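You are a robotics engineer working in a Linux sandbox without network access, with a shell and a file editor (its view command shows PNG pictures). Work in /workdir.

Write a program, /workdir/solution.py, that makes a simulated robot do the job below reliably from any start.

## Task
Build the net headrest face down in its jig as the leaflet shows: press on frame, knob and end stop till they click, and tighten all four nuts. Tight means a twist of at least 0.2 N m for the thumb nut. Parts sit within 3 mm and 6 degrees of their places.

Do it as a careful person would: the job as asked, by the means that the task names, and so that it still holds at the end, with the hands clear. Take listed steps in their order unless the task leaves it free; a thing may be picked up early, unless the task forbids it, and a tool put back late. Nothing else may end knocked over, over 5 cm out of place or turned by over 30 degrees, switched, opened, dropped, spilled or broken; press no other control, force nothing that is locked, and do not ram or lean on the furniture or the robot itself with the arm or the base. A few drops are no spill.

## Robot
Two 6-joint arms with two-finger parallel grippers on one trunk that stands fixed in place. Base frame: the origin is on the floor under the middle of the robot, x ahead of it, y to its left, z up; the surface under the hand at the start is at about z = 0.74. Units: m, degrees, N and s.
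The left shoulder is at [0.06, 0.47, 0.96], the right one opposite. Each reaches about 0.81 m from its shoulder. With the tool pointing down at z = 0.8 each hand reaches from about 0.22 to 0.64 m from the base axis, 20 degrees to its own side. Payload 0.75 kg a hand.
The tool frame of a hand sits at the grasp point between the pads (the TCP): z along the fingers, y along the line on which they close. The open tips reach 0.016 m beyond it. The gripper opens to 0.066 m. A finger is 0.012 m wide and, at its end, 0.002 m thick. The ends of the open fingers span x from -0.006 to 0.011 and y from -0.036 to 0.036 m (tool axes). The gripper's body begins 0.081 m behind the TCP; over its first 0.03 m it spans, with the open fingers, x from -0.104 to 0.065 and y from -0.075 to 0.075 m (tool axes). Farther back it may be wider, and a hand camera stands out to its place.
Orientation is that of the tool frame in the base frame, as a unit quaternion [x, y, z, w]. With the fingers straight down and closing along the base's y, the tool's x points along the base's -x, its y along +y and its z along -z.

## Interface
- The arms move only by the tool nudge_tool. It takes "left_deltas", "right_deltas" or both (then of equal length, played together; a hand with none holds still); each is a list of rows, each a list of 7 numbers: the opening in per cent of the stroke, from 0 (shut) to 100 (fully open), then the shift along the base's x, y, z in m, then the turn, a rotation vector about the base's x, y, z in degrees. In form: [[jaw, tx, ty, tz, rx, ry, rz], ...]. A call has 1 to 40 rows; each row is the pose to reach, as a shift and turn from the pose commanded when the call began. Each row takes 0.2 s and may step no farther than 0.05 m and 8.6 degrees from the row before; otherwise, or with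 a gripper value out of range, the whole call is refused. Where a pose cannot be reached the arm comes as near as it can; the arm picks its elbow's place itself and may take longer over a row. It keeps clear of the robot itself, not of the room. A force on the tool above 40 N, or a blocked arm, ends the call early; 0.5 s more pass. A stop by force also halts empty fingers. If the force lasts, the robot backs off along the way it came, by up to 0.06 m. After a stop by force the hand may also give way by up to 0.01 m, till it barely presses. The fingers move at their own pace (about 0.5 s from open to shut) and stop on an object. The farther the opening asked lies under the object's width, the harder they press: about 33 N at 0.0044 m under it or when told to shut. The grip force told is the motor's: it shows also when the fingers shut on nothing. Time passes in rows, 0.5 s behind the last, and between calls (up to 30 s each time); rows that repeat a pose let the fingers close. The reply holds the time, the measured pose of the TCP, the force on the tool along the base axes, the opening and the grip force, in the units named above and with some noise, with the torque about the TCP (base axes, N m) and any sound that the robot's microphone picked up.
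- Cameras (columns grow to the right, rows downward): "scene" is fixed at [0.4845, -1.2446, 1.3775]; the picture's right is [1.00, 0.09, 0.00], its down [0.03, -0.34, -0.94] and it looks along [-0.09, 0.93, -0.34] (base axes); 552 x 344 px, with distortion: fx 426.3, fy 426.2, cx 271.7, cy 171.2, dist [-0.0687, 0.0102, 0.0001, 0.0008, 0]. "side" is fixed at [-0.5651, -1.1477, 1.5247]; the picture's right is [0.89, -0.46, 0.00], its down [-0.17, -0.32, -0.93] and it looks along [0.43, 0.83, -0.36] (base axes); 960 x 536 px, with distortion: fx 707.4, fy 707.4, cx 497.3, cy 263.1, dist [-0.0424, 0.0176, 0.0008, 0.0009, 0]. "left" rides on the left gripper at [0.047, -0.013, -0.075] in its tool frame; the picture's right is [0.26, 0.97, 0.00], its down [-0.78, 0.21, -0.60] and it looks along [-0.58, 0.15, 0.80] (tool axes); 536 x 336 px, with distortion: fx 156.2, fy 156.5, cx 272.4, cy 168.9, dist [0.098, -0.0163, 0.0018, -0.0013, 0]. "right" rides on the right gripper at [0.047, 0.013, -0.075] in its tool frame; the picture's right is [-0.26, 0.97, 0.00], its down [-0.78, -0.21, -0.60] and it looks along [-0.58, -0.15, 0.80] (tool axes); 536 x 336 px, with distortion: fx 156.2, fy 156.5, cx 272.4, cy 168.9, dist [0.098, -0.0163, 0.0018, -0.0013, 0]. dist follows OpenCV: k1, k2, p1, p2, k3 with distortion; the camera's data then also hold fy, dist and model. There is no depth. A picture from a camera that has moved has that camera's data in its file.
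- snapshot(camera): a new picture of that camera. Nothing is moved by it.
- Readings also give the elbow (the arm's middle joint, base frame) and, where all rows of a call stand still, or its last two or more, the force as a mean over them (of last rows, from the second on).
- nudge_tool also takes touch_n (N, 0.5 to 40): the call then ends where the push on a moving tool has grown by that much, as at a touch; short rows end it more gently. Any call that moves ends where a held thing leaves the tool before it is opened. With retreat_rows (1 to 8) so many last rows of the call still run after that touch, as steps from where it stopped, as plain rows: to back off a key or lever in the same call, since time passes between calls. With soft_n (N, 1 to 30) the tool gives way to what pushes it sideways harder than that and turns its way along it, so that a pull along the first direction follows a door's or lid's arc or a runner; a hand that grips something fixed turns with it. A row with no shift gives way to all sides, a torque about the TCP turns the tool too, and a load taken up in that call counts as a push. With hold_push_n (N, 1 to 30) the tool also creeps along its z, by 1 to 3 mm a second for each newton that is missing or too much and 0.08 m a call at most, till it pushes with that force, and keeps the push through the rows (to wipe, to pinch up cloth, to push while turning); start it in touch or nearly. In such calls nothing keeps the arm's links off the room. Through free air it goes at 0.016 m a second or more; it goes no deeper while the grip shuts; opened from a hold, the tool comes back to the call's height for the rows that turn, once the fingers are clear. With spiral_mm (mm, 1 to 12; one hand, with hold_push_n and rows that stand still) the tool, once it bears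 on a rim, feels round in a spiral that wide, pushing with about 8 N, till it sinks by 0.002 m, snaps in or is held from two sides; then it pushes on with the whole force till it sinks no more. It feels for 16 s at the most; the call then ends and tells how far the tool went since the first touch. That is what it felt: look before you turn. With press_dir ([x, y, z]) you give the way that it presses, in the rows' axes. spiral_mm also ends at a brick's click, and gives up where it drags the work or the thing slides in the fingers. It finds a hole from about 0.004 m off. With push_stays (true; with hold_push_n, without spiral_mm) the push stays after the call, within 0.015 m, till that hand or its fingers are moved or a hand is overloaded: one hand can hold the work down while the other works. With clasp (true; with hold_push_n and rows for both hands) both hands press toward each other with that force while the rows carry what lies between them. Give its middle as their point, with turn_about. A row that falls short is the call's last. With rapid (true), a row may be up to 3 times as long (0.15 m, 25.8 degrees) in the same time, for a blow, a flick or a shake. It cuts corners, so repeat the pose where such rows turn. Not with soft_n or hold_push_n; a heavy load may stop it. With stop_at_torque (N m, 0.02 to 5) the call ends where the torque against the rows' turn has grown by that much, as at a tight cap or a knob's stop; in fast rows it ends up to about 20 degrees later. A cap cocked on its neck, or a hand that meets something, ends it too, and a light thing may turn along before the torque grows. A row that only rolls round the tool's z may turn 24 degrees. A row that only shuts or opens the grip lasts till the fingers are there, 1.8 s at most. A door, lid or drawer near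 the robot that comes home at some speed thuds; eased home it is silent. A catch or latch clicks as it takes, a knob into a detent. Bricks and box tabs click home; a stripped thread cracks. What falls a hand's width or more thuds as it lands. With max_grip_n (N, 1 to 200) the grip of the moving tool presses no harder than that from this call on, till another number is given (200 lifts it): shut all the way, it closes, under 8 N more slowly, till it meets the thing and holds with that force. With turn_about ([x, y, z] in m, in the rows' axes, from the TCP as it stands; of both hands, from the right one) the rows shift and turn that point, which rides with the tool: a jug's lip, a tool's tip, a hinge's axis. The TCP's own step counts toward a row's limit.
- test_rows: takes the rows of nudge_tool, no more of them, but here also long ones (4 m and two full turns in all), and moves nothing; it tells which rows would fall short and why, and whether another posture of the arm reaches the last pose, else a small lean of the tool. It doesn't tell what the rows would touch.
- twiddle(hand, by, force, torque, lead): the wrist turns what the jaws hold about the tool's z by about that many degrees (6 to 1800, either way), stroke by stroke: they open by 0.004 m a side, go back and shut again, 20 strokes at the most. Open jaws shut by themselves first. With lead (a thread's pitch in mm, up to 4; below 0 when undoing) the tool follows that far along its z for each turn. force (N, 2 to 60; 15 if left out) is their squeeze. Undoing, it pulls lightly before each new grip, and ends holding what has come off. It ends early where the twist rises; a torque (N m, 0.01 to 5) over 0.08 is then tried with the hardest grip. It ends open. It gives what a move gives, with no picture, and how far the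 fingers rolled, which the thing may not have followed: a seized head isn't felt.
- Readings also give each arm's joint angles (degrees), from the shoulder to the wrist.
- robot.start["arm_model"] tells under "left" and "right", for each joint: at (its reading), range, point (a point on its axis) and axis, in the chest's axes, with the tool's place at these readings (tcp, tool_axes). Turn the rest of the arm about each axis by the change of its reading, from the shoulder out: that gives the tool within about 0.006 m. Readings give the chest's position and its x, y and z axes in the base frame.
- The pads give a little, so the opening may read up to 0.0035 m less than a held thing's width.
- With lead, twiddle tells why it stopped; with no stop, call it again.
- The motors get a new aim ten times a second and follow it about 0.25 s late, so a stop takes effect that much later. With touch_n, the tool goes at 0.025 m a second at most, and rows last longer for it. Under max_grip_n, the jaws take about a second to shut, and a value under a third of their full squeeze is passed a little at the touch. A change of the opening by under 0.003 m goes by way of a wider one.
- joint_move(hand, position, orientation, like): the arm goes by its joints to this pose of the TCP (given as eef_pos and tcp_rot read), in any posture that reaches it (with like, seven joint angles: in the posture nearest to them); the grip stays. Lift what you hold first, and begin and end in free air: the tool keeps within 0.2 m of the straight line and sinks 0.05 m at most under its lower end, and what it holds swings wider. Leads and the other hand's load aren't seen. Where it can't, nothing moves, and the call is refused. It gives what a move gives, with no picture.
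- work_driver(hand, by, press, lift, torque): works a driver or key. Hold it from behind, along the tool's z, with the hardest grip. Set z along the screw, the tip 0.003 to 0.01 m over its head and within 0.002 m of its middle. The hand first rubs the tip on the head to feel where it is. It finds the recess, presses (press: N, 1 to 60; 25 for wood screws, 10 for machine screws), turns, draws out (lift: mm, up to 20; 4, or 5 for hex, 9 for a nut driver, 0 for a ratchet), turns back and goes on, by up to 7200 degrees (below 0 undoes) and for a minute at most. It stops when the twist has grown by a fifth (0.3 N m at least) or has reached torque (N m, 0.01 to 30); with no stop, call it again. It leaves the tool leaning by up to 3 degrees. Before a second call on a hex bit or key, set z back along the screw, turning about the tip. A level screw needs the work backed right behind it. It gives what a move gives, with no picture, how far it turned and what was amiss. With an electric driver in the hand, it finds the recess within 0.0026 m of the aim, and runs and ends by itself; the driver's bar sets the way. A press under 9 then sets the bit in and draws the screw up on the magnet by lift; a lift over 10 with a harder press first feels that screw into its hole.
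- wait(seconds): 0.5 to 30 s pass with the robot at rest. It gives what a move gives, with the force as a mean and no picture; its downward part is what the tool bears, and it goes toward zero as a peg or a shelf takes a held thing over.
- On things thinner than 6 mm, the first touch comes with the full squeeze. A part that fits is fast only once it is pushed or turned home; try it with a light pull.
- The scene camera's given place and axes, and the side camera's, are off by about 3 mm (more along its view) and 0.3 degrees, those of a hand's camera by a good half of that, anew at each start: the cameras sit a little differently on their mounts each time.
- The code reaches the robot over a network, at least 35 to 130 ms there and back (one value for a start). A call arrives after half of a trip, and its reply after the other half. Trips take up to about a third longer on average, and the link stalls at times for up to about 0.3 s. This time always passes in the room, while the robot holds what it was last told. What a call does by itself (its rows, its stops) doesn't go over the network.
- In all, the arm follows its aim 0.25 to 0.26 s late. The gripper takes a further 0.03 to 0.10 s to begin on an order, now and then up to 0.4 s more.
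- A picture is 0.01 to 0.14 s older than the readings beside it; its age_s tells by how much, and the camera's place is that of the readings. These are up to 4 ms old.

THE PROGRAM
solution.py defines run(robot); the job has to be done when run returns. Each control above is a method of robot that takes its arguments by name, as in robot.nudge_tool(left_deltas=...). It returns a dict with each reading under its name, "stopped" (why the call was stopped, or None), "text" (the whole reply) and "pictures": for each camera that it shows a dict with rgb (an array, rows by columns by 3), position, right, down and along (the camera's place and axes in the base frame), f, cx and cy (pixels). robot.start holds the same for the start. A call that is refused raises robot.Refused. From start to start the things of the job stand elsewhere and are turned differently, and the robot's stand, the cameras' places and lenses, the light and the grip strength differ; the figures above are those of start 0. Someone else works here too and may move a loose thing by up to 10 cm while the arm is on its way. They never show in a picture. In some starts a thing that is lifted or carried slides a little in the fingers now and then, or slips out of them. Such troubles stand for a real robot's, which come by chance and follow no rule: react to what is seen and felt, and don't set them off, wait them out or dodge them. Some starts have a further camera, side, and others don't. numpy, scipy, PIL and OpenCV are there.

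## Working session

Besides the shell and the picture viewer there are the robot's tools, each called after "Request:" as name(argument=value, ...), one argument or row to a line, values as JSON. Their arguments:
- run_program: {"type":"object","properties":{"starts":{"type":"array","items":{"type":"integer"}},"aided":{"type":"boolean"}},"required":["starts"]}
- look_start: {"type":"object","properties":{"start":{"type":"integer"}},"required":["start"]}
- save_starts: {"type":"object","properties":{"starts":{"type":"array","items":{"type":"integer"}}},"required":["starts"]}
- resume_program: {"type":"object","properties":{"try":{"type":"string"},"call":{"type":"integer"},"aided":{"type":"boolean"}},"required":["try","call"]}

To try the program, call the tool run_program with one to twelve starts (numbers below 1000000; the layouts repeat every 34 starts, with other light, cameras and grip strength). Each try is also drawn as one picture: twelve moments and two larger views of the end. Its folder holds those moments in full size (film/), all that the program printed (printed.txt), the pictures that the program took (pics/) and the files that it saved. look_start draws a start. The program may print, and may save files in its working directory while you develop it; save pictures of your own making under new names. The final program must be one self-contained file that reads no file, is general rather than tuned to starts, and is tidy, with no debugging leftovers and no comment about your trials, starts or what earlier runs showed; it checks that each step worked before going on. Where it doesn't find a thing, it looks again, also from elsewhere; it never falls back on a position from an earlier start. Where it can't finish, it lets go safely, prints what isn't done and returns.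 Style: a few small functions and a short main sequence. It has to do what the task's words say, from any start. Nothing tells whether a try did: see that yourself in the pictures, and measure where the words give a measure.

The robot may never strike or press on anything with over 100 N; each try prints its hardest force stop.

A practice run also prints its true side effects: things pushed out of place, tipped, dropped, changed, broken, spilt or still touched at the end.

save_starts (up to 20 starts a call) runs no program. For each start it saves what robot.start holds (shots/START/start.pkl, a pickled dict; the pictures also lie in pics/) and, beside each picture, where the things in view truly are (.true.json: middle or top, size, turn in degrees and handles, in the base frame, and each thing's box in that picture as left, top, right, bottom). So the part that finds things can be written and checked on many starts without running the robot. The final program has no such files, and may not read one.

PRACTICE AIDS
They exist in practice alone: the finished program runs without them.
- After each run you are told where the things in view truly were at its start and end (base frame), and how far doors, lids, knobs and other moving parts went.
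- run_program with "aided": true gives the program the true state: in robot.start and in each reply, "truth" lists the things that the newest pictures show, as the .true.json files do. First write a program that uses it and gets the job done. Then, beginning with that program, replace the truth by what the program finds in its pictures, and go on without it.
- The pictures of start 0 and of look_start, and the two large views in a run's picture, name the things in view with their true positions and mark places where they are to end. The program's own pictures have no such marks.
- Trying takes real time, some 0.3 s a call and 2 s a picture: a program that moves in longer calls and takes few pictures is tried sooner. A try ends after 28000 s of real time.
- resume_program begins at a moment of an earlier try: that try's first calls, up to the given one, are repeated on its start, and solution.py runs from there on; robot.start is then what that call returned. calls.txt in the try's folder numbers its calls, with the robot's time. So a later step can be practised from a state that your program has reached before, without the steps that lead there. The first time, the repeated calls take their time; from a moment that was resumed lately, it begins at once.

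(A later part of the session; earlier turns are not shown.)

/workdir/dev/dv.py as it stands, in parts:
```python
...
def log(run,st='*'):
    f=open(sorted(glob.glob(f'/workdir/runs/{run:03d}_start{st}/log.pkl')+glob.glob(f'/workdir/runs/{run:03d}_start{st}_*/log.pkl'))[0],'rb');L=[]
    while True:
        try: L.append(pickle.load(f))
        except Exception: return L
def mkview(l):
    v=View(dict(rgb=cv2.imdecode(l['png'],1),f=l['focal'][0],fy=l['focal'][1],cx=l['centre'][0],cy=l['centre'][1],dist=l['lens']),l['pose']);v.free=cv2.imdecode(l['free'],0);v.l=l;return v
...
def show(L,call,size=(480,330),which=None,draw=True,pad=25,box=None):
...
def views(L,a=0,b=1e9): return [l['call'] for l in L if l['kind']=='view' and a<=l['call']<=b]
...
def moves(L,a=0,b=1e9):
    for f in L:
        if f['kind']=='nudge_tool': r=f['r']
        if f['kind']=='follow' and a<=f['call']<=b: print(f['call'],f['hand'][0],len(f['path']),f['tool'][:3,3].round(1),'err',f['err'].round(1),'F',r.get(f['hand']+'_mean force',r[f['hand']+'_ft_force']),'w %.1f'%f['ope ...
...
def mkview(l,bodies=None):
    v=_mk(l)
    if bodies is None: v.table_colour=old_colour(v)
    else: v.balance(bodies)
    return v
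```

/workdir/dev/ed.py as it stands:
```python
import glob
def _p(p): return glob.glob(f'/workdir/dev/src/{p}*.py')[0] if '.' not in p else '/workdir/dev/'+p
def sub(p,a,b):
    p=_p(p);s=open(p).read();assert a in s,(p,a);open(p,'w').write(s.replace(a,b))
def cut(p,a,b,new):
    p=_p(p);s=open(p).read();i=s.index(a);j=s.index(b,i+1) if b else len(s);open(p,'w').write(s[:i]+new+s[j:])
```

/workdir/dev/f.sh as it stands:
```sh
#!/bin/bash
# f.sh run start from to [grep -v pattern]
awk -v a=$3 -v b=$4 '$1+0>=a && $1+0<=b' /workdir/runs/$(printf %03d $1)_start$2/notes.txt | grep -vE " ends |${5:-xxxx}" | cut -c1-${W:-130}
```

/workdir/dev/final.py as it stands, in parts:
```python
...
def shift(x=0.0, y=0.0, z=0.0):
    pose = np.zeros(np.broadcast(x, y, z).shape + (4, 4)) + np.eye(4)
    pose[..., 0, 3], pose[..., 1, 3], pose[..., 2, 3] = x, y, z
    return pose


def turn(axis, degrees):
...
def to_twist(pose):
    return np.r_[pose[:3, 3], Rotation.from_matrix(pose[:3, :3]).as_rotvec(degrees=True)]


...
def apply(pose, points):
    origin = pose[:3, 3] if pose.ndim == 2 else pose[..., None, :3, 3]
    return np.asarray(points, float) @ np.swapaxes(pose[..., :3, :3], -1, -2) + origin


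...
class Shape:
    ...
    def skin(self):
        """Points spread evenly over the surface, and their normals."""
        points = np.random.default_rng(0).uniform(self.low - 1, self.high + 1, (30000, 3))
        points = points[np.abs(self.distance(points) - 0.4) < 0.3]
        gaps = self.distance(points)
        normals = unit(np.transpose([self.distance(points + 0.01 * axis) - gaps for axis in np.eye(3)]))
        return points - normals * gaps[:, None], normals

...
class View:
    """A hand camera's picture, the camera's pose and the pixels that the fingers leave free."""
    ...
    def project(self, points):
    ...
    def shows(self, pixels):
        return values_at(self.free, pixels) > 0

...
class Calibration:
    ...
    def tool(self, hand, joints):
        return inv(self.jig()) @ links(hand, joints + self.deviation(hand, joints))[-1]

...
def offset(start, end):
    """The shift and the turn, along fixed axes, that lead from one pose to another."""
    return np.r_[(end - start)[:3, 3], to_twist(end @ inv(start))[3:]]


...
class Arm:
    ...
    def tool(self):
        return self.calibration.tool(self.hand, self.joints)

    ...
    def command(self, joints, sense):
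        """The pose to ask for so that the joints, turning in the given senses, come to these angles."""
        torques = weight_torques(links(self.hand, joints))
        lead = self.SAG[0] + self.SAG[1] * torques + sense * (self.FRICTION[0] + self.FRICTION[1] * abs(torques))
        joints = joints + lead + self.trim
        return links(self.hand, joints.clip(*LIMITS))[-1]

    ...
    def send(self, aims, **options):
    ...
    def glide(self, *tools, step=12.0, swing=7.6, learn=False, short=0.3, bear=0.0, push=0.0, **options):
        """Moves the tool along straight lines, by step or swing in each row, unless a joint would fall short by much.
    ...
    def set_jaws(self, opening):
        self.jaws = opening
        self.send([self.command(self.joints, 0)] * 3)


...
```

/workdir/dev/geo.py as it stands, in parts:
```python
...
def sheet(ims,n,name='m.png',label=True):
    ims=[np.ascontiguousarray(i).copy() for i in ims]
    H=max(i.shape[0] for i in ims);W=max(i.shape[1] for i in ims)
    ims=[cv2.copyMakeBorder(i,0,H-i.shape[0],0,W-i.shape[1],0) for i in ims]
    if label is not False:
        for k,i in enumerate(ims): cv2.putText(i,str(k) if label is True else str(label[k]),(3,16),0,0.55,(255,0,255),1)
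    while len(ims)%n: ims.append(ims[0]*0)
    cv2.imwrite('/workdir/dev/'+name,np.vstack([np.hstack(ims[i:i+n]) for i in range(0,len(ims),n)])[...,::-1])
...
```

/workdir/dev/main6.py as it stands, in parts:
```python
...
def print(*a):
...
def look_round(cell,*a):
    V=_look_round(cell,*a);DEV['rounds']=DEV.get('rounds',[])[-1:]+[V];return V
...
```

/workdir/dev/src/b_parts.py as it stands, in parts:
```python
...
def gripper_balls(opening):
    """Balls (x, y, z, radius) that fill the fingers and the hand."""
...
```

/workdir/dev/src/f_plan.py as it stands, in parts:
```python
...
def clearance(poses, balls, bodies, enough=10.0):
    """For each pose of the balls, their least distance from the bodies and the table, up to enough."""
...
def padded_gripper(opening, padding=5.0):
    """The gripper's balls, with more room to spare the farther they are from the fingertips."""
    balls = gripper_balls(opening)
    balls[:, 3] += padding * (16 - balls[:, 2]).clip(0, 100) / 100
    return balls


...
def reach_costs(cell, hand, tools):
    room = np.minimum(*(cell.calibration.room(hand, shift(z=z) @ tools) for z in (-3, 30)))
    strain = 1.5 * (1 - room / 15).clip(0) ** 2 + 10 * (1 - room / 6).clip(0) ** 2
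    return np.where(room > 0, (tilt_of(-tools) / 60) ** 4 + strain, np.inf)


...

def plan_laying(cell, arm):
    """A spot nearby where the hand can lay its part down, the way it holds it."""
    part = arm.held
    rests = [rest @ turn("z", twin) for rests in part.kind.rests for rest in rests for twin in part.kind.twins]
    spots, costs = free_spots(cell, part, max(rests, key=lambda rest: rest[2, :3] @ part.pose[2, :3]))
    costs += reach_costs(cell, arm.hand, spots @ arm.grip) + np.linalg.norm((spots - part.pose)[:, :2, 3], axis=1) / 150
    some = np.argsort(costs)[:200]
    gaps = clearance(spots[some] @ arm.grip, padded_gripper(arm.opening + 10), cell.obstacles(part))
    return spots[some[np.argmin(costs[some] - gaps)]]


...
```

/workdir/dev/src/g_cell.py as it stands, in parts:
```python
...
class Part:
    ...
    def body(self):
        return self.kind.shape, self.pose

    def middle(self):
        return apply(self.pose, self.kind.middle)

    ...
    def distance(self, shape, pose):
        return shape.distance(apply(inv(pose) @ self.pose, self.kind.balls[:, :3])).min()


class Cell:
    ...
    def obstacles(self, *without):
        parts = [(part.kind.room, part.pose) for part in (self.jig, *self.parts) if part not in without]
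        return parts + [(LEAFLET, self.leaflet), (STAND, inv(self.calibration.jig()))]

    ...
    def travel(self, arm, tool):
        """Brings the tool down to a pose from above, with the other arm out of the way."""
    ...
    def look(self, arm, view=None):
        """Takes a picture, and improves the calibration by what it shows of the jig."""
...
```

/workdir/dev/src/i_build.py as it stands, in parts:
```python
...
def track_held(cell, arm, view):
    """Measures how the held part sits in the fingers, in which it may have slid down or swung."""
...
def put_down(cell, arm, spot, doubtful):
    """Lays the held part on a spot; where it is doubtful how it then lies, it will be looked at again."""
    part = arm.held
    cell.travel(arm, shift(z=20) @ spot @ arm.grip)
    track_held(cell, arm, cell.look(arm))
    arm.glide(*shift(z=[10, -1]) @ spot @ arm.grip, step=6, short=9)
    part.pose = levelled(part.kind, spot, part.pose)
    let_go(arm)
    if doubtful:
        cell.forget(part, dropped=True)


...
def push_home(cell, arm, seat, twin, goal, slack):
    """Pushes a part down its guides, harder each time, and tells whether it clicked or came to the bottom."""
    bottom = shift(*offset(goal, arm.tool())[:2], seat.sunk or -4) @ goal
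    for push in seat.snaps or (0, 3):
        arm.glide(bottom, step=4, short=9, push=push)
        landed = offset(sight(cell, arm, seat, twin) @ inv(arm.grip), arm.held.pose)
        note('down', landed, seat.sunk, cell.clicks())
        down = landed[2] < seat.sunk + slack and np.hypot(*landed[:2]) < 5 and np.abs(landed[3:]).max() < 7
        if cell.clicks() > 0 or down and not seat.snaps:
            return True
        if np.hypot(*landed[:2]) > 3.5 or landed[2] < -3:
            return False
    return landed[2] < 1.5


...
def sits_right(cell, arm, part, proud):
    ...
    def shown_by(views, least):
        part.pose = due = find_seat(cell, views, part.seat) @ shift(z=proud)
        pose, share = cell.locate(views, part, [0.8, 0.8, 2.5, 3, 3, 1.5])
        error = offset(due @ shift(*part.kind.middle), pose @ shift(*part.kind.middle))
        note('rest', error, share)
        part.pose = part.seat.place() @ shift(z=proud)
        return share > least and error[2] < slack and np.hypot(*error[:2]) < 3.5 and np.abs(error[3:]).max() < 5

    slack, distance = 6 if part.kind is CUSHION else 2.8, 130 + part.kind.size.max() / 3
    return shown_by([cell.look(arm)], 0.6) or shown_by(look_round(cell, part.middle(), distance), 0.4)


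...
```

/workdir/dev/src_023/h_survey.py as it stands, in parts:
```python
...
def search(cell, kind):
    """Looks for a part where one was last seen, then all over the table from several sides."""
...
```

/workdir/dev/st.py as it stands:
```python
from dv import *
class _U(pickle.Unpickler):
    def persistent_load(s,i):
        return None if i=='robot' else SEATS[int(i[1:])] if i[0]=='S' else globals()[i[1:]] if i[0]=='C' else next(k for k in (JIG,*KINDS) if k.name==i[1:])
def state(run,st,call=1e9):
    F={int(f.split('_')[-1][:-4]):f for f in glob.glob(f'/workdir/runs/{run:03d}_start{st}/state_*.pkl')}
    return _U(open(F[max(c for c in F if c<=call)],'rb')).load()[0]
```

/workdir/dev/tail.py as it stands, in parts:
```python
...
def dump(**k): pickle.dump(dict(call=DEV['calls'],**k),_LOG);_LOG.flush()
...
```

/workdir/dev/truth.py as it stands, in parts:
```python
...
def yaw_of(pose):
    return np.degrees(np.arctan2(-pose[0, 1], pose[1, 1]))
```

```bash
cd /workdir/dev; python - <<'P'
from st import *
L=log(31,138)
def z(c,p=(-42,64,78),r=45):
    l=[l for l in L if l['kind']=='view' and l['call']<=c][-1];v=mkview(l);u=v.project(np.array([p],float))[0];r=r*130/np.linalg.norm(v.pose[:3,3]-p)
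    return show(L,c,size=(360,300),draw=False,box=(u[0]-r,u[1]-r,u[0]+r,u[1]+r))
sheet([z(c) for c in (701,705,708,713,721,724,726,828)],4)
for e in L:
    if isinstance(e.get('r'),dict) and 700<=e['call']<=716 and e['kind']=='nudge_tool':
        r=e['r'];print(e['call'],r['left_eef_pos'],r['left_ft_force'],r['left_width'],r['text'].split('chest axes')[1][60:],[(t['centre']) for t in r.get('truth',[]) if t['name']=='thumb nut'])
P
W=120 ./f.sh 31 138 780 830 "seen|held|truth"; grep -n "^NUT" -A4 src/b_parts.py
```

```text
700 [0.5832, 0.0393, 0.8705] [3.3, -3.7, 2.0] 0.0246  [[0.584, -0.253, 0.747], [0.687, -0.277, 0.747]]
702 [0.5831, 0.0369, 0.8562] [-9.6, 10.1, 0.9] 0.0246  [[0.584, -0.253, 0.747], [0.687, -0.277, 0.747]]
704 [0.5816, 0.0364, 0.842] [-11.7, 11.8, 1.4] 0.0246  [[0.584, -0.253, 0.747], [0.687, -0.277, 0.747]]
706 [0.5823, 0.0358, 0.8343] [-4.1, 3.5, 3.0] 0.0246  [[0.584, -0.253, 0.747], [0.687, -0.277, 0.747]]
707 [0.5827, 0.0358, 0.8347] [5.8, -5.4, -3.9] 0.0246  [[0.584, -0.253, 0.747], [0.687, -0.277, 0.747]]
709 [0.5834, 0.0348, 0.838] [0.9, -0.8, -0.8] 0.0324  [[0.584, -0.253, 0.747], [0.687, -0.277, 0.747]]
710 [0.5839, 0.0337, 0.8794] [0.3, 0.1, -5.4] 0.0324  [[0.584, -0.253, 0.747], [0.687, -0.277, 0.747]]
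712 [0.5825, 0.0348, 0.8671] [-5.3, 7.0, 1.5] 0.0365  [[0.584, -0.253, 0.747], [0.687, -0.277, 0.747]]
714 [0.5847, 0.035, 0.8388] [-0.3, 0.2, 2.8] 0.0365  [[0.584, -0.253, 0.747], [0.687, -0.277, 0.747]]
715 [0.5846, 0.0346, 0.8391] [-4.7, 5.2, 0.4] 0.0157  [[0.584, -0.253, 0.747], [0.687, -0.277, 0.747]]
716 [0.5845, 0.0347, 0.8393] [-4.4, 5.5, -1.4] 0.0235  [[0.584, -0.253, 0.747], [0.687, -0.277, 0.747]]
786 1868s rest [-0.6 -0.1 -7.4 0.1 -1.6 -0.0] 0.67
786 1868s strokes left 9 [0.6 -0.2 -0.8]
790 1880s TROUBLE a thumb nut doesn't screw down
790 1880s == step 13 thumb nut cpu 186
793 1884s rest [-0.9 -0.1 -6.3 -0.4 -1.8 -0.0] 0.58
801 1918s rest [0.5 -0.6 -7.4 -1.7 0.2 0.0] 0.69
801 1918s strokes left 9 [0.6 -0.2 -0.8]
806 1932s turn 24.00 8 [-2.0 -1.1 -1.5 0.2 0.3 0.1] 0.22 False
810 1944s turn 23.80 8 [-2.3 -2.2 -1.2 0.1 0.1 0.0] 0.22 False
814 1955s turn 23.80 8 [-2.6 -2.1 -1.0 0.1 0.1 0.0] 0.22 False
817 1961s TROUBLE a thumb nut doesn't screw down
817 1961s == step 13 thumb nut cpu 188
820 1965s rest [0.1 0.8 2.0 -3.7 -0.2 0.0] 0.10
828 1996s rest [1.0 -1.1 0.5 1.5 0.2 -0.0] 0.09
828 1996s TROUBLE the thumb nut doesn't sit right
828 1996s == step 13 thumb nut cpu 190
828 1996s TROUBLE Not fitted: thumb nut, thumb nut, thumb nut, knob, end stop
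828 1996s == step 13 thumb nut cpu 190
829 2003s end cpu 190
142:NUT = Kind("thumb nut", Look(11, COBALT),
143-           [Solid(BLUE, disc(0, 0, 25.1), ((0, 2), 3, 12.5, (14, 1.5))),
144-            *[mark(WOOD, disc(0, 0, 9.8), z) for z in (0, 14)]],
145-           [(0, 0, 3.5, 12.5, 0, 26, 0)], ROUND, 4, tell=[mark(LIGHT, disc(0, 0, 17), 0)])
146-END_STOP = Kind("end stop", Look(11, SCARLET), [Solid(RED, disc(0, 0, 22), (0, 12.3, (13.8, 1.5)))],
```

View /workdir/dev/m.png

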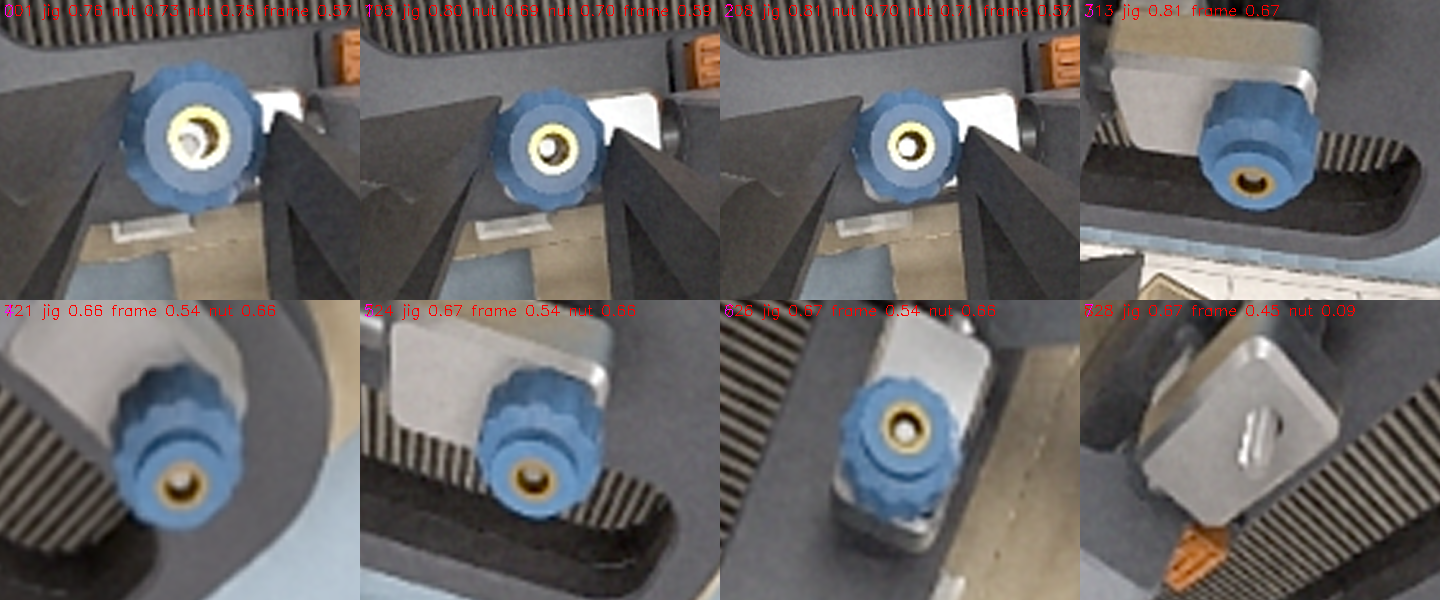

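```bash
cd /workdir/dev; W=130 ./f.sh 31 138 0 700 "seen|held|at grip|width|closer|truth| in |down|turn|rest|REPLY" | grep -i "nut\|TROUBLE"; python - <<'P'
from st import *
L=log(31,138);last={}
for e in L:
    T=e['r'].get('truth') if isinstance(e.get('r'),dict) else e.get('truth')
    for t in T or []:
        if t['name']=='thumb nut' and t['tilt']>20:
            k=tuple(np.round(t['centre'],2))
            if k not in last: last[k]=1;print(e['call'],t['centre'],t['tilt'])
P
```

```text
70 198s found thumb nut 1.57 [-183.8 -258.0] -0.11
70 198s found thumb nut 1.48 [57.0 -246.9] -0.08
70 198s found thumb nut 1.41 [-203.6 25.2] 0.17
70 198s found thumb nut 1.37 [-257.9 29.4] 0.06
160 406s TROUBLE the clamp isn't where it was
421 988s plan thumb nut right 0.28 [4.7 0.0 20.4] [-0.0 0.0 -164.0] [-44.3 -221.0 0.0]
547 1241s == step 12 thumb nut cpu 164
547 1241s plan thumb nut right 0.40 [6.3 0.0 20.4] [-0.0 0.0 -156.0] [-42.1 -64.3 72.0]
687 1579s == step 13 thumb nut cpu 171
687 1579s plan thumb nut left 1.13 [7.6 0.0 20.0] [-0.0 0.0 -148.0] [-42.1 64.3 72.0]
```

```bash
cd /workdir/dev; W=130 ./f.sh 31 138 70 270 "seen|at grip|width|closer| in |down|turn|rest|REPLY|found" | tail -42; python - <<'P'
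from st import *
L=log(31,138);moves(L,688,697)
f=[f for f in L if f['kind']=='follow' and f['call']<=697][-1];p=np.r_[apply(f['tool'],PAD)[:2],7];print(p)
A=[]
for l in L:
    if l['kind']=='view' and l['call']<699:
        v=View(dict(rgb=np.zeros((336,536,3),'u1'),f=l['focal'][0],fy=l['focal'][1],cx=l['centre'][0],cy=l['centre'][1],dist=l['lens']),l['pose']);v.free=cv2.imdecode(l['free'],0)
        u=v.project(p[None]);d=np.linalg.norm(v.pose[:3,3]-p)
        if v.shows(u)[0] and d<330: A.append((l['call'],u[0],d))
print([a[0] for a in A])
pickle.dump(A,open('/tmp/A.pkl','wb'))
S=[A[i] for i in np.linspace(0,len(A)-1,24).astype(int)]
sheet([show(L,c,size=(200,200),draw=False,box=(*(u-9000/d),*(u+9000/d))) for c,u,d in S],6)
P
```

```text
112 296s held [-1.5 -0.8 -0.9 1.0 -0.3 -1.2] 0.81 [-1.3 -0.4 -1.7 1.8 -0.2 -1.6] 0.82
114 300s held [-1.7 -0.8 -0.9 0.8 0.1 -0.9] 0.73 [-1.7 -0.7 -1.0 0.9 0.1 -1.1] 0.72
116 302s held [-1.6 -0.8 -0.8 0.9 0.5 -1.0] 0.70 [-1.6 -0.7 -0.9 1.0 0.5 -1.1] 0.70
119 306s held [-1.3 -0.4 -1.1 1.5 -0.2 -1.7] 0.81 [-1.3 -0.3 -1.4 1.8 -0.2 -1.9] 0.82
122 310s truth [-28.0 -2.0 23.0] 180.00 0 [12.0 34.0]
122 310s == step 2 frame cpu 43
122 310s plan knob right 1.34 [-5.1 0.0 35.6] [-0.0 0.0 148.0] [-3.4 -282.5 0.0]
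133 330s held [-1.7 -0.2 0.0 0.0 -0.9 -0.0] 0.68 [-1.9 -0.2 0.7 0.0 -0.8 0.0] 0.70
135 337s held [-1.5 -0.0 -0.1 0.3 -0.9 -0.2] 0.65 [-1.7 -0.0 0.5 0.4 -0.9 -0.2] 0.66
138 343s plan clamp right 1.64 [0.0 14.6 19.0] [90.0 0.0 -148.0] [-105.8 -294.8 0.0]
149 370s held [1.0 -0.1 -0.9 -0.5 -1.3 -0.5] 0.75 [1.4 0.1 -1.9 -0.6 -3.3 -0.9] 0.77
152 382s held [0.9 -0.1 -0.9 -0.1 -1.3 -0.4] 0.72 [1.3 0.1 -1.8 -0.4 -3.0 -0.9] 0.74
155 388s plan clamp left 4.58 [-0.0 -22.6 20.0] [-90.0 0.0 -148.0] [-262.4 -82.0 0.0]
160 406s TROUBLE the clamp isn't where it was
160 406s truth [-20.0 440.0 29.0] 120.00 0 [0.0 58.0]
160 406s == step 2 frame cpu 61
164 414s plan clamp left 3.91 [-0.0 -1.9 18.3] [-90.0 0.0 -140.0] [-262.4 -82.0 0.0]
174 439s held [0.4 0.2 0.1 0.7 0.6 0.5] 0.74 [0.5 0.1 -0.1 1.4 3.7 0.6] 0.74
177 452s held [0.3 0.1 0.1 0.6 -0.3 0.5] 0.74 [0.4 0.1 0.1 1.3 0.0 1.0] 0.75
180 458s plan frame left 0.24 [-34.9 4.7 19.9] [90.0 0.0 -164.0] [-178.9 213.5 0.0]
190 476s held [0.7 -0.2 -0.7 -0.3 0.2 -0.2] 0.55 [0.7 -0.2 -0.8 -0.3 0.2 -0.2] 0.55
192 484s held [0.6 -0.2 -0.8 -0.4 0.2 -0.2] 0.56 [0.6 -0.2 -0.9 -0.4 0.2 -0.2] 0.56
195 490s plan frame right 23.90 [-36.2 -53.9 22.4] [-90.0 8.0 -140.0] [0.0 0.0 26.0]
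206 516s held [0.5 0.3 0.9 -0.2 -6.3 0.1] 0.58 [0.5 0.3 0.8 -0.4 -7.2 -0.1] 0.63
208 521s held [0.7 -0.0 1.2 0.8 -3.4 0.8] 0.19 [1.0 0.4 0.9 -0.3 -13.7 0.2] 0.50
208 521s truth [2.0 -5.0 83.0] -2.00 8 [35.0 130.0]
208 521s == step 2 frame cpu 80
211 528s held [-0.1 -0.1 0.8 -0.3 -4.7 -0.3] 0.55 [-0.0 0.0 0.5 -0.3 -5.1 -0.2] 0.56
221 555s fallen frame 1:1.58-0.00 1:0.83-0.00 175:0.15-0.32 170:0.05-0.32 [-200.6 249.6 30.4]
227 578s fallen frame 1:1.64-0.00 1:0.82-0.00 174:-0.08-0.32 173:0.42-0.32 [-200.3 249.6 29.6]
227 578s truth [-200.0 250.0 29.0] -11.00 0 [0.0 58.0]
227 578s plan frame left 0.20 [-34.9 -3.2 19.6] [-90.0 0.0 -172.0] [-178.9 213.5 0.0]
238 608s held [0.6 0.2 -0.4 0.1 -0.1 -0.1] 0.63 [0.6 0.2 -0.4 0.1 -0.1 -0.1] 0.63
240 611s held [0.6 0.2 -0.5 0.1 -0.1 -0.1] 0.63 [0.6 0.2 -0.5 0.1 -0.1 -0.1] 0.63
243 617s plan frame right 24.12 [-36.3 -52.9 24.4] [90.0 -8.0 132.0] [0.0 0.0 26.0]
254 643s held [-1.1 -0.8 0.3 -0.8 -0.6 -0.0] 0.59 [-1.3 -0.9 0.6 -0.8 -0.6 -0.0] 0.59
256 648s held [-1.1 -0.8 0.5 -0.9 -0.2 0.0] 0.58 [-1.4 -0.8 0.9 -0.8 -0.2 0.0] 0.59
258 650s held [-1.2 -0.9 0.5 -0.9 -0.1 0.1] 0.58 [-1.4 -0.9 0.9 -0.8 -0.1 0.1] 0.59
260 652s held [-1.2 -0.8 0.4 -1.0 0.0 0.1] 0.57 [-1.4 -0.9 0.8 -0.9 0.0 0.1] 0.57
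266 667s press frame (-47, 0, 14.3) 4 [0.8 2.0 3.7 0.5 -0.3 0.1] 40.00 -1
267 671s press frame (-47, 0, 14.3) 9 [0.4 1.5 2.9 0.4 0.1 -0.1] 40.00 -1
268 674s press frame (-47, 0, 14.3) 15 [-0.4 1.6 2.6 0.2 0.3 0.1] 40.00 -1
688 r 28 [-357.6 -441.1  305.1] err [ 0.4 -0.   1.   0.1 -0.1 -0.1] F [3.5, 2.3, 3.5] w 37.3
690 l 25 [-263.1   29.6   89.8] err [ 2.  -2.4  2.5 -0.1 -0.6  0.6] F [0.7, -2.0, 3.2] w 45.6
692 l 4 [-271.3   18.1   50.4] err [-0.  -1.1  1.1 -0.  -0.1  0. ] F [-3.8, 8.3, 2.8] w 45.6
694 l 2 [-270.2   18.9   35.2] err [ 0.9  0.1  0.9 -0.2 -0.1  0.1] F [-0.3, -2.8, 2.6] w 45.6
696 l 3 [-270.2   19.8   19.4] err [ 1.   0.9 -0.1 -0.1 -0.   0.2] F [-3.0, 7.2, 3.1] w 45.6
[-263.     17.19    7.  ]
[15, 17, 19, 21, 37, 51, 158, 160, 162, 166, 168, 170, 174, 198, 200, 208, 232, 234, 238, 240, 277, 279, 281, 286, 319, 321, 323, 329, 342, 358, 371, 386, 388, 390, 393, 396, 409, 411, 413, 416, 418, 421, 423, 425, 427, 431, 470, 472, 474, 477, 480, 494, 500, 511, 513, 515, 521, 537, 539, 541, 544, 547, 691, 693, 695]
```

View /workdir/dev/m.png

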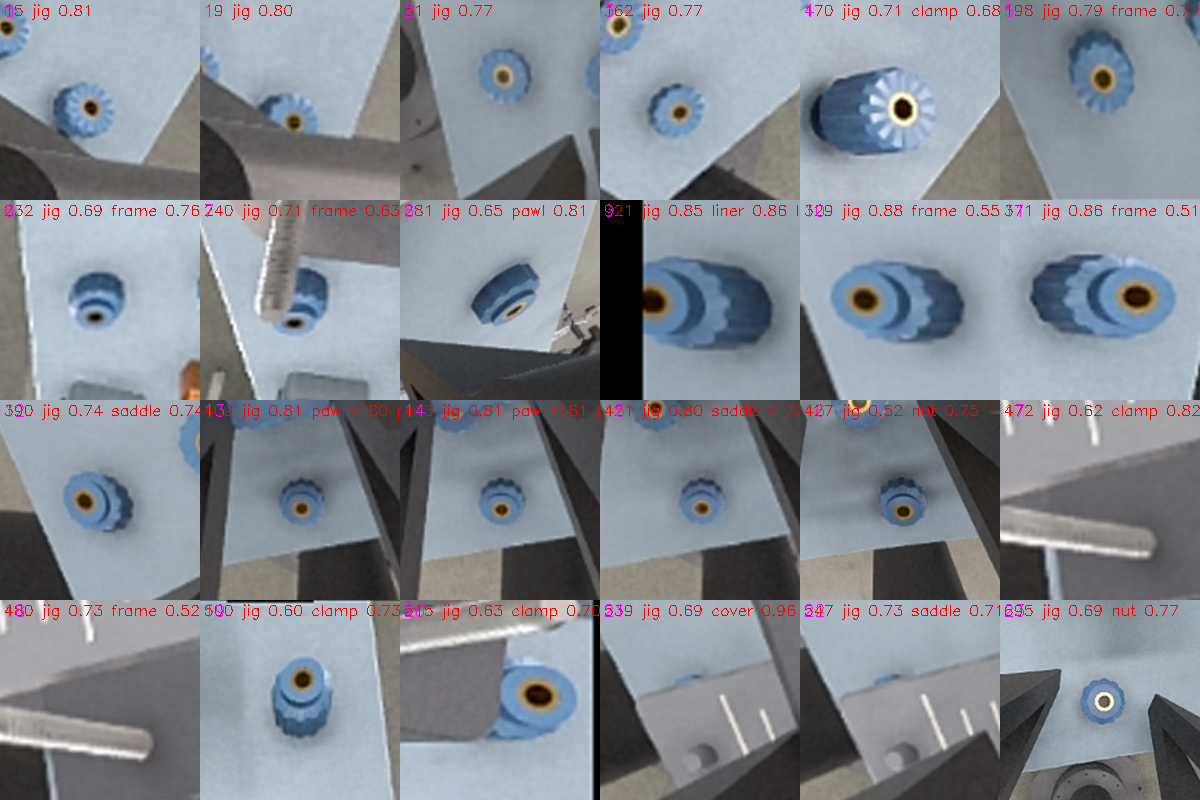

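```bash
cd /workdir/dev; python - <<'P'
from st import *
np.set_printoptions(suppress=True,linewidth=170,precision=0)
L=log(31,138);cell=state(31,138,208);cal=cell.calibration;moves(L,196,232)
nuts=[p for p in cell.parts if p.kind is NUT];n=min(nuts,key=lambda p:np.linalg.norm(p.middle()[:2]-[-258,29]));print(n.middle())
arm=cell.arms['right'];grip=arm.grip
for f in L:
    if f['kind']=='follow' and 196<=f['call']<=232:
        T=np.array([cal.tool(f['hand'],q) for q in f['path']]);c=clearance(T,gripper_balls(f['opening']),[n.body()],200)
        c=np.array([(NUT.shape.distance(apply(inv(n.pose)@t,gripper_balls(f['opening'])[:,:3]))-gripper_balls(f['opening'])[:,3]).min() for t in T])
        d=np.array([NUT.shape.distance(apply(inv(n.pose)@t@inv(grip),FRAME.shape.skin[0])).min() for t in T]) if 204<f['call']<214 else ''
        print(f['call'],f['hand'],c.min().round(),d)
p=np.array([-260,24,7.]);S=[]
for c in views(L,198,232):
    l=[l for l in L if l['kind']=='view' and l['call']==c][0];v=mkview(l);u=v.project(p[None])[0];print(c,u,end='; ')
sheet([show(L,c,draw=False) for c in (200,202,206,208,211,216)],3)
P
```

```text
196 l 23 [-359.  497.  306.] err [ 1.  1.  2.  0. -0. -0.] F [4.4, 0.07, 2.46] w 61.8
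197 r 30 [-232.  174.  129.] err [-4.  2.  0.  0. -0.  0.] F [1.2, 1.4, 2.9] w 65.9
199 r 4 [-227.  172.   92.] err [-0. -0.  1.  0.  0. -0.] F [0.1, 1.9, 2.5] w 65.9
201 r 2 [-227.  172.   76.] err [ 1. -1.  0. -0.  0. -0.] F [-5.3, -9.4, 2.9] w 65.9
203 r 8 [-228.  174.   24.] err [-1.  1.  1.  0. -0.  0.] F [-4.5, -6.3, 3.7] w 65.9
205 r 4 [-229.  171.   47.] err [-1. -2. -8. -0.  0.  0.] F [9.9, 15.3, -8.5] w 54.0
207 r 15 [-36. -60.  83.] err [ 1. -5. -6. -0.  1. -0.] F [-2.1, -0.9, 1.6] w 54.0
209 r 4 [-36. -60. 113.] err [-0. -1. -5. -0.  0. -0.] F [1.7, 0.6, -6.2] w 54.0
210 r 14 [-243.  193.   39.] err [-5.  2. -2. -0. -0.  0.] F [-3.2, -5.2, 2.2] w 54.0
212 r 4 [-246.  205.   46.] err [-8. 16. 27.  2. -1.  1.] F [-0.7, 4.9, 12.2] w 54.0
214 r 5 [-245.  204.   86.] err [ 0. -1.  0. -0.  0. -0.] F [4.4, 8.0, -7.1] w 61.8
215 r 11 [-231.   90.  141.] err [ 2. -0.  2.  0. -0. -0.] F [1.3, 0.3, 2.7] w 3.0
217 r 25 [-358. -442.  306.] err [ 0. -2.  1. -0. -0. -0.] F [3.5, -0.8, 2.8] w 3.0
218 l 19 [-283.  257.  205.] err [ 0. -1. -0.  0.  0.  0.] F [0.2, -0.9, 2.8] w 4.3
220 l 19 [-227.  391.  172.] err [-0.  1.  0.  0. -0. -0.] F [1.6, 0.1, 3.8] w 4.3
222 l 22 [-217.  187.  195.] err [-2. -3. -0. -0. -0. -0.] F [0.7, -1.8, 3.6] w 4.3
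224 l 19 [-261.  254.  195.] err [ 1.  1. -0.  0.  0.  0.] F [-0.6, 0.6, 2.3] w 4.3
226 l 17 [-224.  366.  161.] err [ 0.  1. -0. -0.  0. -0.] F [1.3, -1.9, 2.7] w 4.3
229 l 21 [-235.  252.  133.] err [ 0. -1.  1.  0. -0. -0.] F [1.7, -1.7, 2.9] w 65.9
231 l 4 [-235.  253.   94.] err [ 1. -0.  0.  0. -0. -0.] F [1.9, -1.3, 3.8] w 65.9
[-258.   29.    7.]
196 left 151.0 
197 right 118.0 
199 right 82.0 
201 right 67.0 
203 right 15.0 
205 right 23.0 [59. 59. 59. 59.]
207 right 72.0 [ 61.  88.  85.  86.  84.  88.  94. 107. 127. 144. 160. 174. 187. 187. 187.]
209 right 184.0 [188. 188. 188. 188.]
210 right 3.0 [188. 176. 162. 147. 128. 109.  92.  82.  81.  80.  71.  76.  76.  76.]
212 right -15.0 [76. 75. 75. 75.]
214 right 5.0 
215 right 37.0 
217 right 126.0 
218 left 201.0 
220 left 200.0 
222 left 163.0 
224 left 165.0 
226 left 193.0 
229 left 187.0 
231 left 161.0 
198 [309. 292.]; 200 [314. 322.]; 202 [317. 338.]; 206 [330. 379.]; 208 [ 50. 137.]; 211 [372. 584.]; 216 [288. 243.]; 219 [ 47. -61.]; 221 [361. -43.]; 223 [ 600. -926.]; 225 [ 25. -93.]; 227 [360. -35.]; 230 [249. 238.]; 232 [247. 259.]; 
```

View /workdir/dev/m.png

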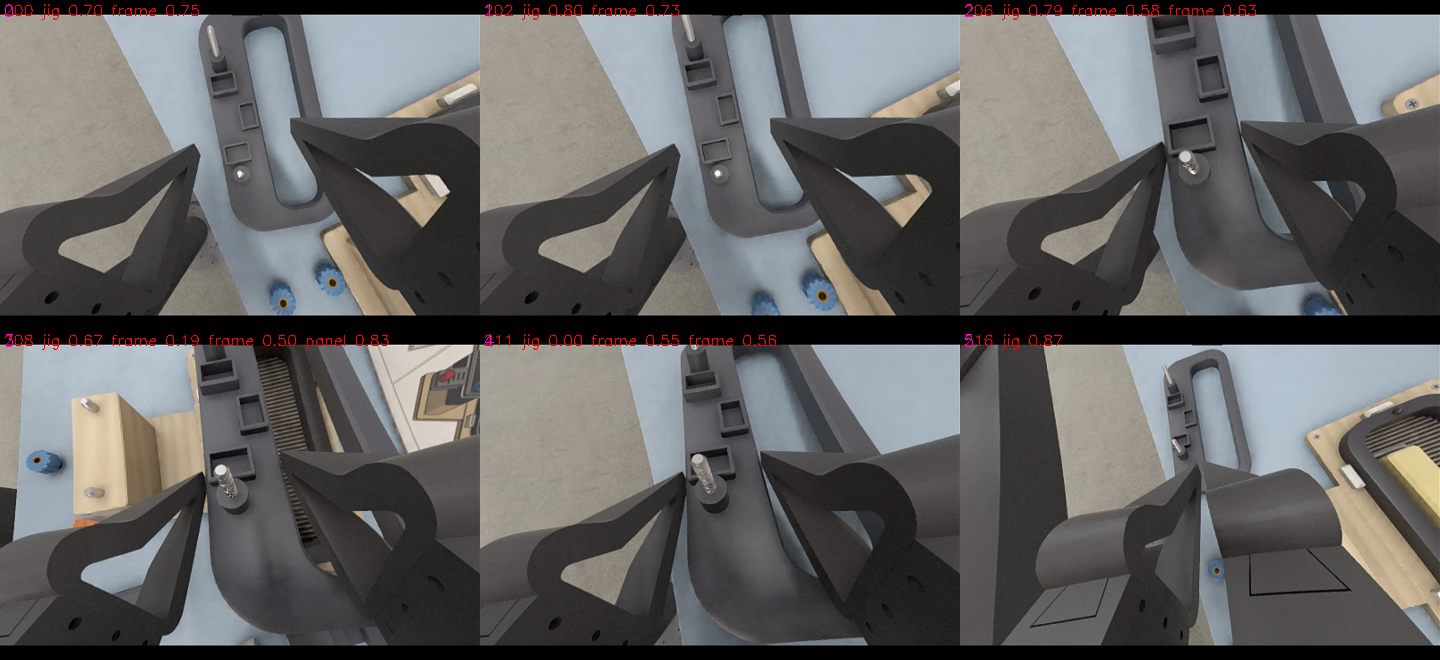

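```bash
cd /workdir/dev; cat > dz.py <<'E'
import glob,re,numpy as np,sys,collections
np.set_printoptions(suppress=True,linewidth=170,precision=1)
R=collections.defaultdict(list)
for f in sorted(glob.glob('/workdir/runs/0*_start*/notes.txt')):
    if int(f.split('/')[-2][:3])<int(sys.argv[1]): continue
    for l in open(f):
        m=re.search(r'== step \d+ (.*) cpu',l)
        if m: cur=dict(n=0);R[m.group(1)].append(cur)
        V=[np.array(x.split(),float) for x in re.findall(r'\[([-\d. ]*)\]',l)]
        if ' in [' in l: cur['in']=V[1][2];cur['n']+=1
        if ' down [' in l: cur['down']=V[0][2]
for k,v in R.items():
    v=np.array([[r['in'],r['down'],r['n']] for r in v if 'down' in r])
    print(k.ljust(10),len(v),'in',np.percentile(v[:,0],[0,10,50,90,100]),'down',np.percentile(v[:,1],[0,10,50,90,100]),'n',np.percentile(v[:,2],[50,90,100]))
E
python dz.py 30; W=130 ./f.sh 31 133 280 316 "seen|at grip" | tail -22
```

```text
net panel  24 in [-0.1  0.3  3.   4.1  5.1] down [-2.  -1.5 -0.7  1.7  2.4] n [1. 1. 2.]
cushion    24 in [ 5.4  6.5  7.8  9.7 10.1] down [4.1 5.4 6.5 7.8 8.5] n [1. 2. 3.]
frame      20 in [-3.8  1.4  2.4  3.6  4.2] down [-0.1  0.4  0.9  2.2  3.8] n [1. 2. 2.]
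tilt pawl  25 in [-1.6 -1.1 -0.1  2.   4. ] down [0.1 1.  2.4 3.8 4.3] n [ 1.  7. 15.]
liner      49 in [-1.2 -0.8  0.7  1.9  2.9] down [-0.5  0.3  1.9  3.4  4.1] n [1.  2.2 4. ]
saddle     24 in [-0.1  0.2  1.   1.6  1.8] down [-0.3  0.   0.5  0.9  1.2] n [1.  1.7 3. ]
lift pawl  24 in [2.3 3.5 5.5 6.4 7. ] down [-0.7 -0.1  0.5  1.7  2.3] n [1.  1.7 3. ]
post       24 in [ 4.4  5.4  8.2 11.1 11.7] down [-0.6 -0.4  1.   2.1  2.5] n [1.  2.7 6. ]
clamp      55 in [ 8.7 15.7 18.6 22.1 26.4] down [-2.8 -1.6 -1.   7.5 22.2] n [ 1. 10. 16.]
cover      23 in [12.4 14.1 17.7 19.1 20.2] down [-0.6 -0.5  0.   0.3  0.7] n [1.  1.8 3. ]
thumb nut  88 in [ 3.3  5.   6.   7.  10.1] down [3.6 5.1 6.  6.9 8. ] n [ 1.  2. 10.]
knob       20 in [1.  1.5 1.9 3.7 4.2] down [0.2 0.3 0.7 1.5 2.2] n [1. 1. 2.]
end stop   20 in [0.  0.6 1.8 2.6 5.1] down [-1.3 -0.5  0.3  1.6  2.9] n [1. 1. 1.]
280 775s held [-0.8 -0.1 -0.2 0.1 -0.4 0.2] 0.40 [-0.6 -0.1 -0.3 0.1 -0.4 0.2] 0.40
280 775s down [1.0 0.9 0.7 0.1 -0.2 -0.3] 0.00 1
282 779s truth [1.0 0.0 55.0] 0.00 0 [26.0 84.0]
282 779s == step 3 tilt pawl cpu 140
282 779s plan tilt pawl right 0.51 [3.2 0.0 21.6] [-0.0 0.0 -172.0] [-21.3 0.0 43.3]
290 792s width 23.00 24.00 [0.2 0.0 0.4 -0.1 -0.1 -0.2]
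292 794s held [-0.6 0.0 -0.2 0.0 -0.3 -0.0] 0.67 [-4.1 -0.0 4.7 0.1 10.4 -0.1] 0.77
294 799s held [-1.2 -0.0 -0.6 -0.3 4.2 0.6] 0.66 [0.4 -0.0 2.4 0.0 -11.1 -0.1] 0.74
296 801s held [-1.0 -0.0 -0.8 0.0 3.7 0.0] 0.61 [0.5 -0.0 2.2 0.3 -10.7 -0.5] 0.72
298 803s held [-0.4 -0.0 -1.2 -0.0 1.3 0.0] 0.55 [0.4 -0.0 2.5 0.1 -10.7 -0.3] 0.73
299 806s in [0.0 0.0] [1.1 0.6 4.2 0.1 -0.0 -0.2] 5.20
301 807s held [2.6 -0.0 -0.1 0.1 -1.9 -0.3] 0.57 [0.1 0.1 3.4 -0.0 -5.8 -0.2] 0.75
302 810s in [-0.3 0.3] [1.3 0.9 -0.5 0.0 0.1 -0.3] 5.20
304 811s held [1.1 0.0 -0.9 0.1 -1.3 -0.2] 0.62 [0.1 -0.0 -0.0 0.1 -0.0 -0.1] 0.68
304 811s down [1.8 0.7 2.4 0.0 1.4 -0.0] 1.80 0
307 815s rest [0.9 0.5 -0.4 -1.7 1.7 0.1] 0.49
314 842s rest [-2.3 0.3 0.8 0.2 -3.3 0.1] 0.40
314 842s TROUBLE the tilt pawl doesn't sit right
314 842s truth [-22.0 0.0 52.0] 179.00 29 [42.0 61.0]
314 842s == step 3 tilt pawl cpu 146
```

```bash
cd /workdir/dev; cat > e34.py <<'E'
from ed import *
sub('e_arm','''        self.jaws = opening
        self.send([self.command(self.joints, 0)] * 3)
''','''        """Shuts the jaws with the arm's aim kept, or opens them with its push taken off."""
        self.jaws = opening
        self.send([self.command(self.joints, 0) if opening else self.aim] * 3)
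''')
sub('i_build','''    bottom = shift(*offset(goal, arm.tool())[:2], seat.sunk or -4) @ goal
''','''    x, y, z = offset(goal, arm.tool())[:3]
    bottom = shift(x, y, min(seat.sunk or -4, z - 1.5)) @ goal
''')
sub('i_build','''        return share > least and error[2] < slack and np.hypot(*error[:2]) < 3.5 and np.abs(error[3:]).max() < 5

    slack, distance = 6 if part.kind is CUSHION else 2.8, 130 + part.kind.size.max() / 3
    return shown_by([cell.look(arm)], 0.6) or shown_by(look_round(cell, part.middle(), distance), 0.4)
''','''        return share > least and -4 < error[2] < slack and np.hypot(*error[:2]) < 3.5 and np.abs(error[3:]).max() < 5

    slack, tips_easily = 6 if part.kind is CUSHION else 2.8, part.kind in (TILT_PAWL, LINER)
    if not tips_easily and shown_by([cell.look(arm)], 0.6):
        return True
    return shown_by(look_round(cell, part.middle(), 130 + part.kind.size.max() / 3), 0.5 if tips_easily else 0.4)
''')
sub('i_build','''    cell.travel(arm, shift(z=20) @ spot @ arm.grip)
    track_held(cell, arm, cell.look(arm))
    arm.glide(*shift(z=[10, -1]) @ spot @ arm.grip, step=6, short=9)
''','''    cell.travel(arm, shift(z=20) @ spot @ laying_grip(arm, spot))
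    track_held(cell, arm, cell.look(arm))
    arm.glide(*shift(z=[10, -1]) @ spot @ laying_grip(arm, spot), step=6, short=9)
''')
sub('f_plan','''def plan_laying(cell, arm):''','''def laying_grip(arm, rest):
    """The grip on the held part, swung back in the fingers as far as the hand needs to keep off the table."""
    grips = arm.grip @ shift(*PAD) @ turn("y", sorted(range(-60, 61, 3), key=abs)) @ inv(shift(*PAD))
    hand = np.array([ball for ball in gripper_balls(arm.opening) if ball[2] < -80])
    return grips[np.argmax(clearance(rest @ grips, hand, [], 5))]


def plan_laying(cell, arm):''')
sub('f_plan','''    costs += reach_costs(cell, arm.hand, spots @ arm.grip) + np.linalg.norm((spots - part.pose)[:, :2, 3], axis=1) / 150
    some = np.argsort(costs)[:200]
    gaps = clearance(spots[some] @ arm.grip, padded_gripper(arm.opening + 10), cell.obstacles(part))
''','''    tools = spots @ laying_grip(arm, spots[0])
    costs += reach_costs(cell, arm.hand, tools) + np.linalg.norm((spots - part.pose)[:, :2, 3], axis=1) / 150
    some = np.argsort(costs)[:200]
    gaps = clearance(shift(z=4) @ tools[some], padded_gripper(arm.opening + 10), cell.obstacles(part))
''')
E
python e34.py; python - <<'P'
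from st import *
cell=state(31,138,208);arm=cell.arms['right'];print(arm.held.kind.name)
s=plan_laying(cell,arm);g=laying_grip(arm,s);print(s[:3,3],yaw_of(s),to_twist(inv(arm.grip)@g).round(1),clearance((s@g)[None],gripper_balls(54),cell.obstacles(arm.held)))
P
```

```text
frame
[-178.85  213.5     0.  ] -16.050401923474116 [ 1.3 -0.  -0.1 -0.  -6.   0. ] [-3.34]
```

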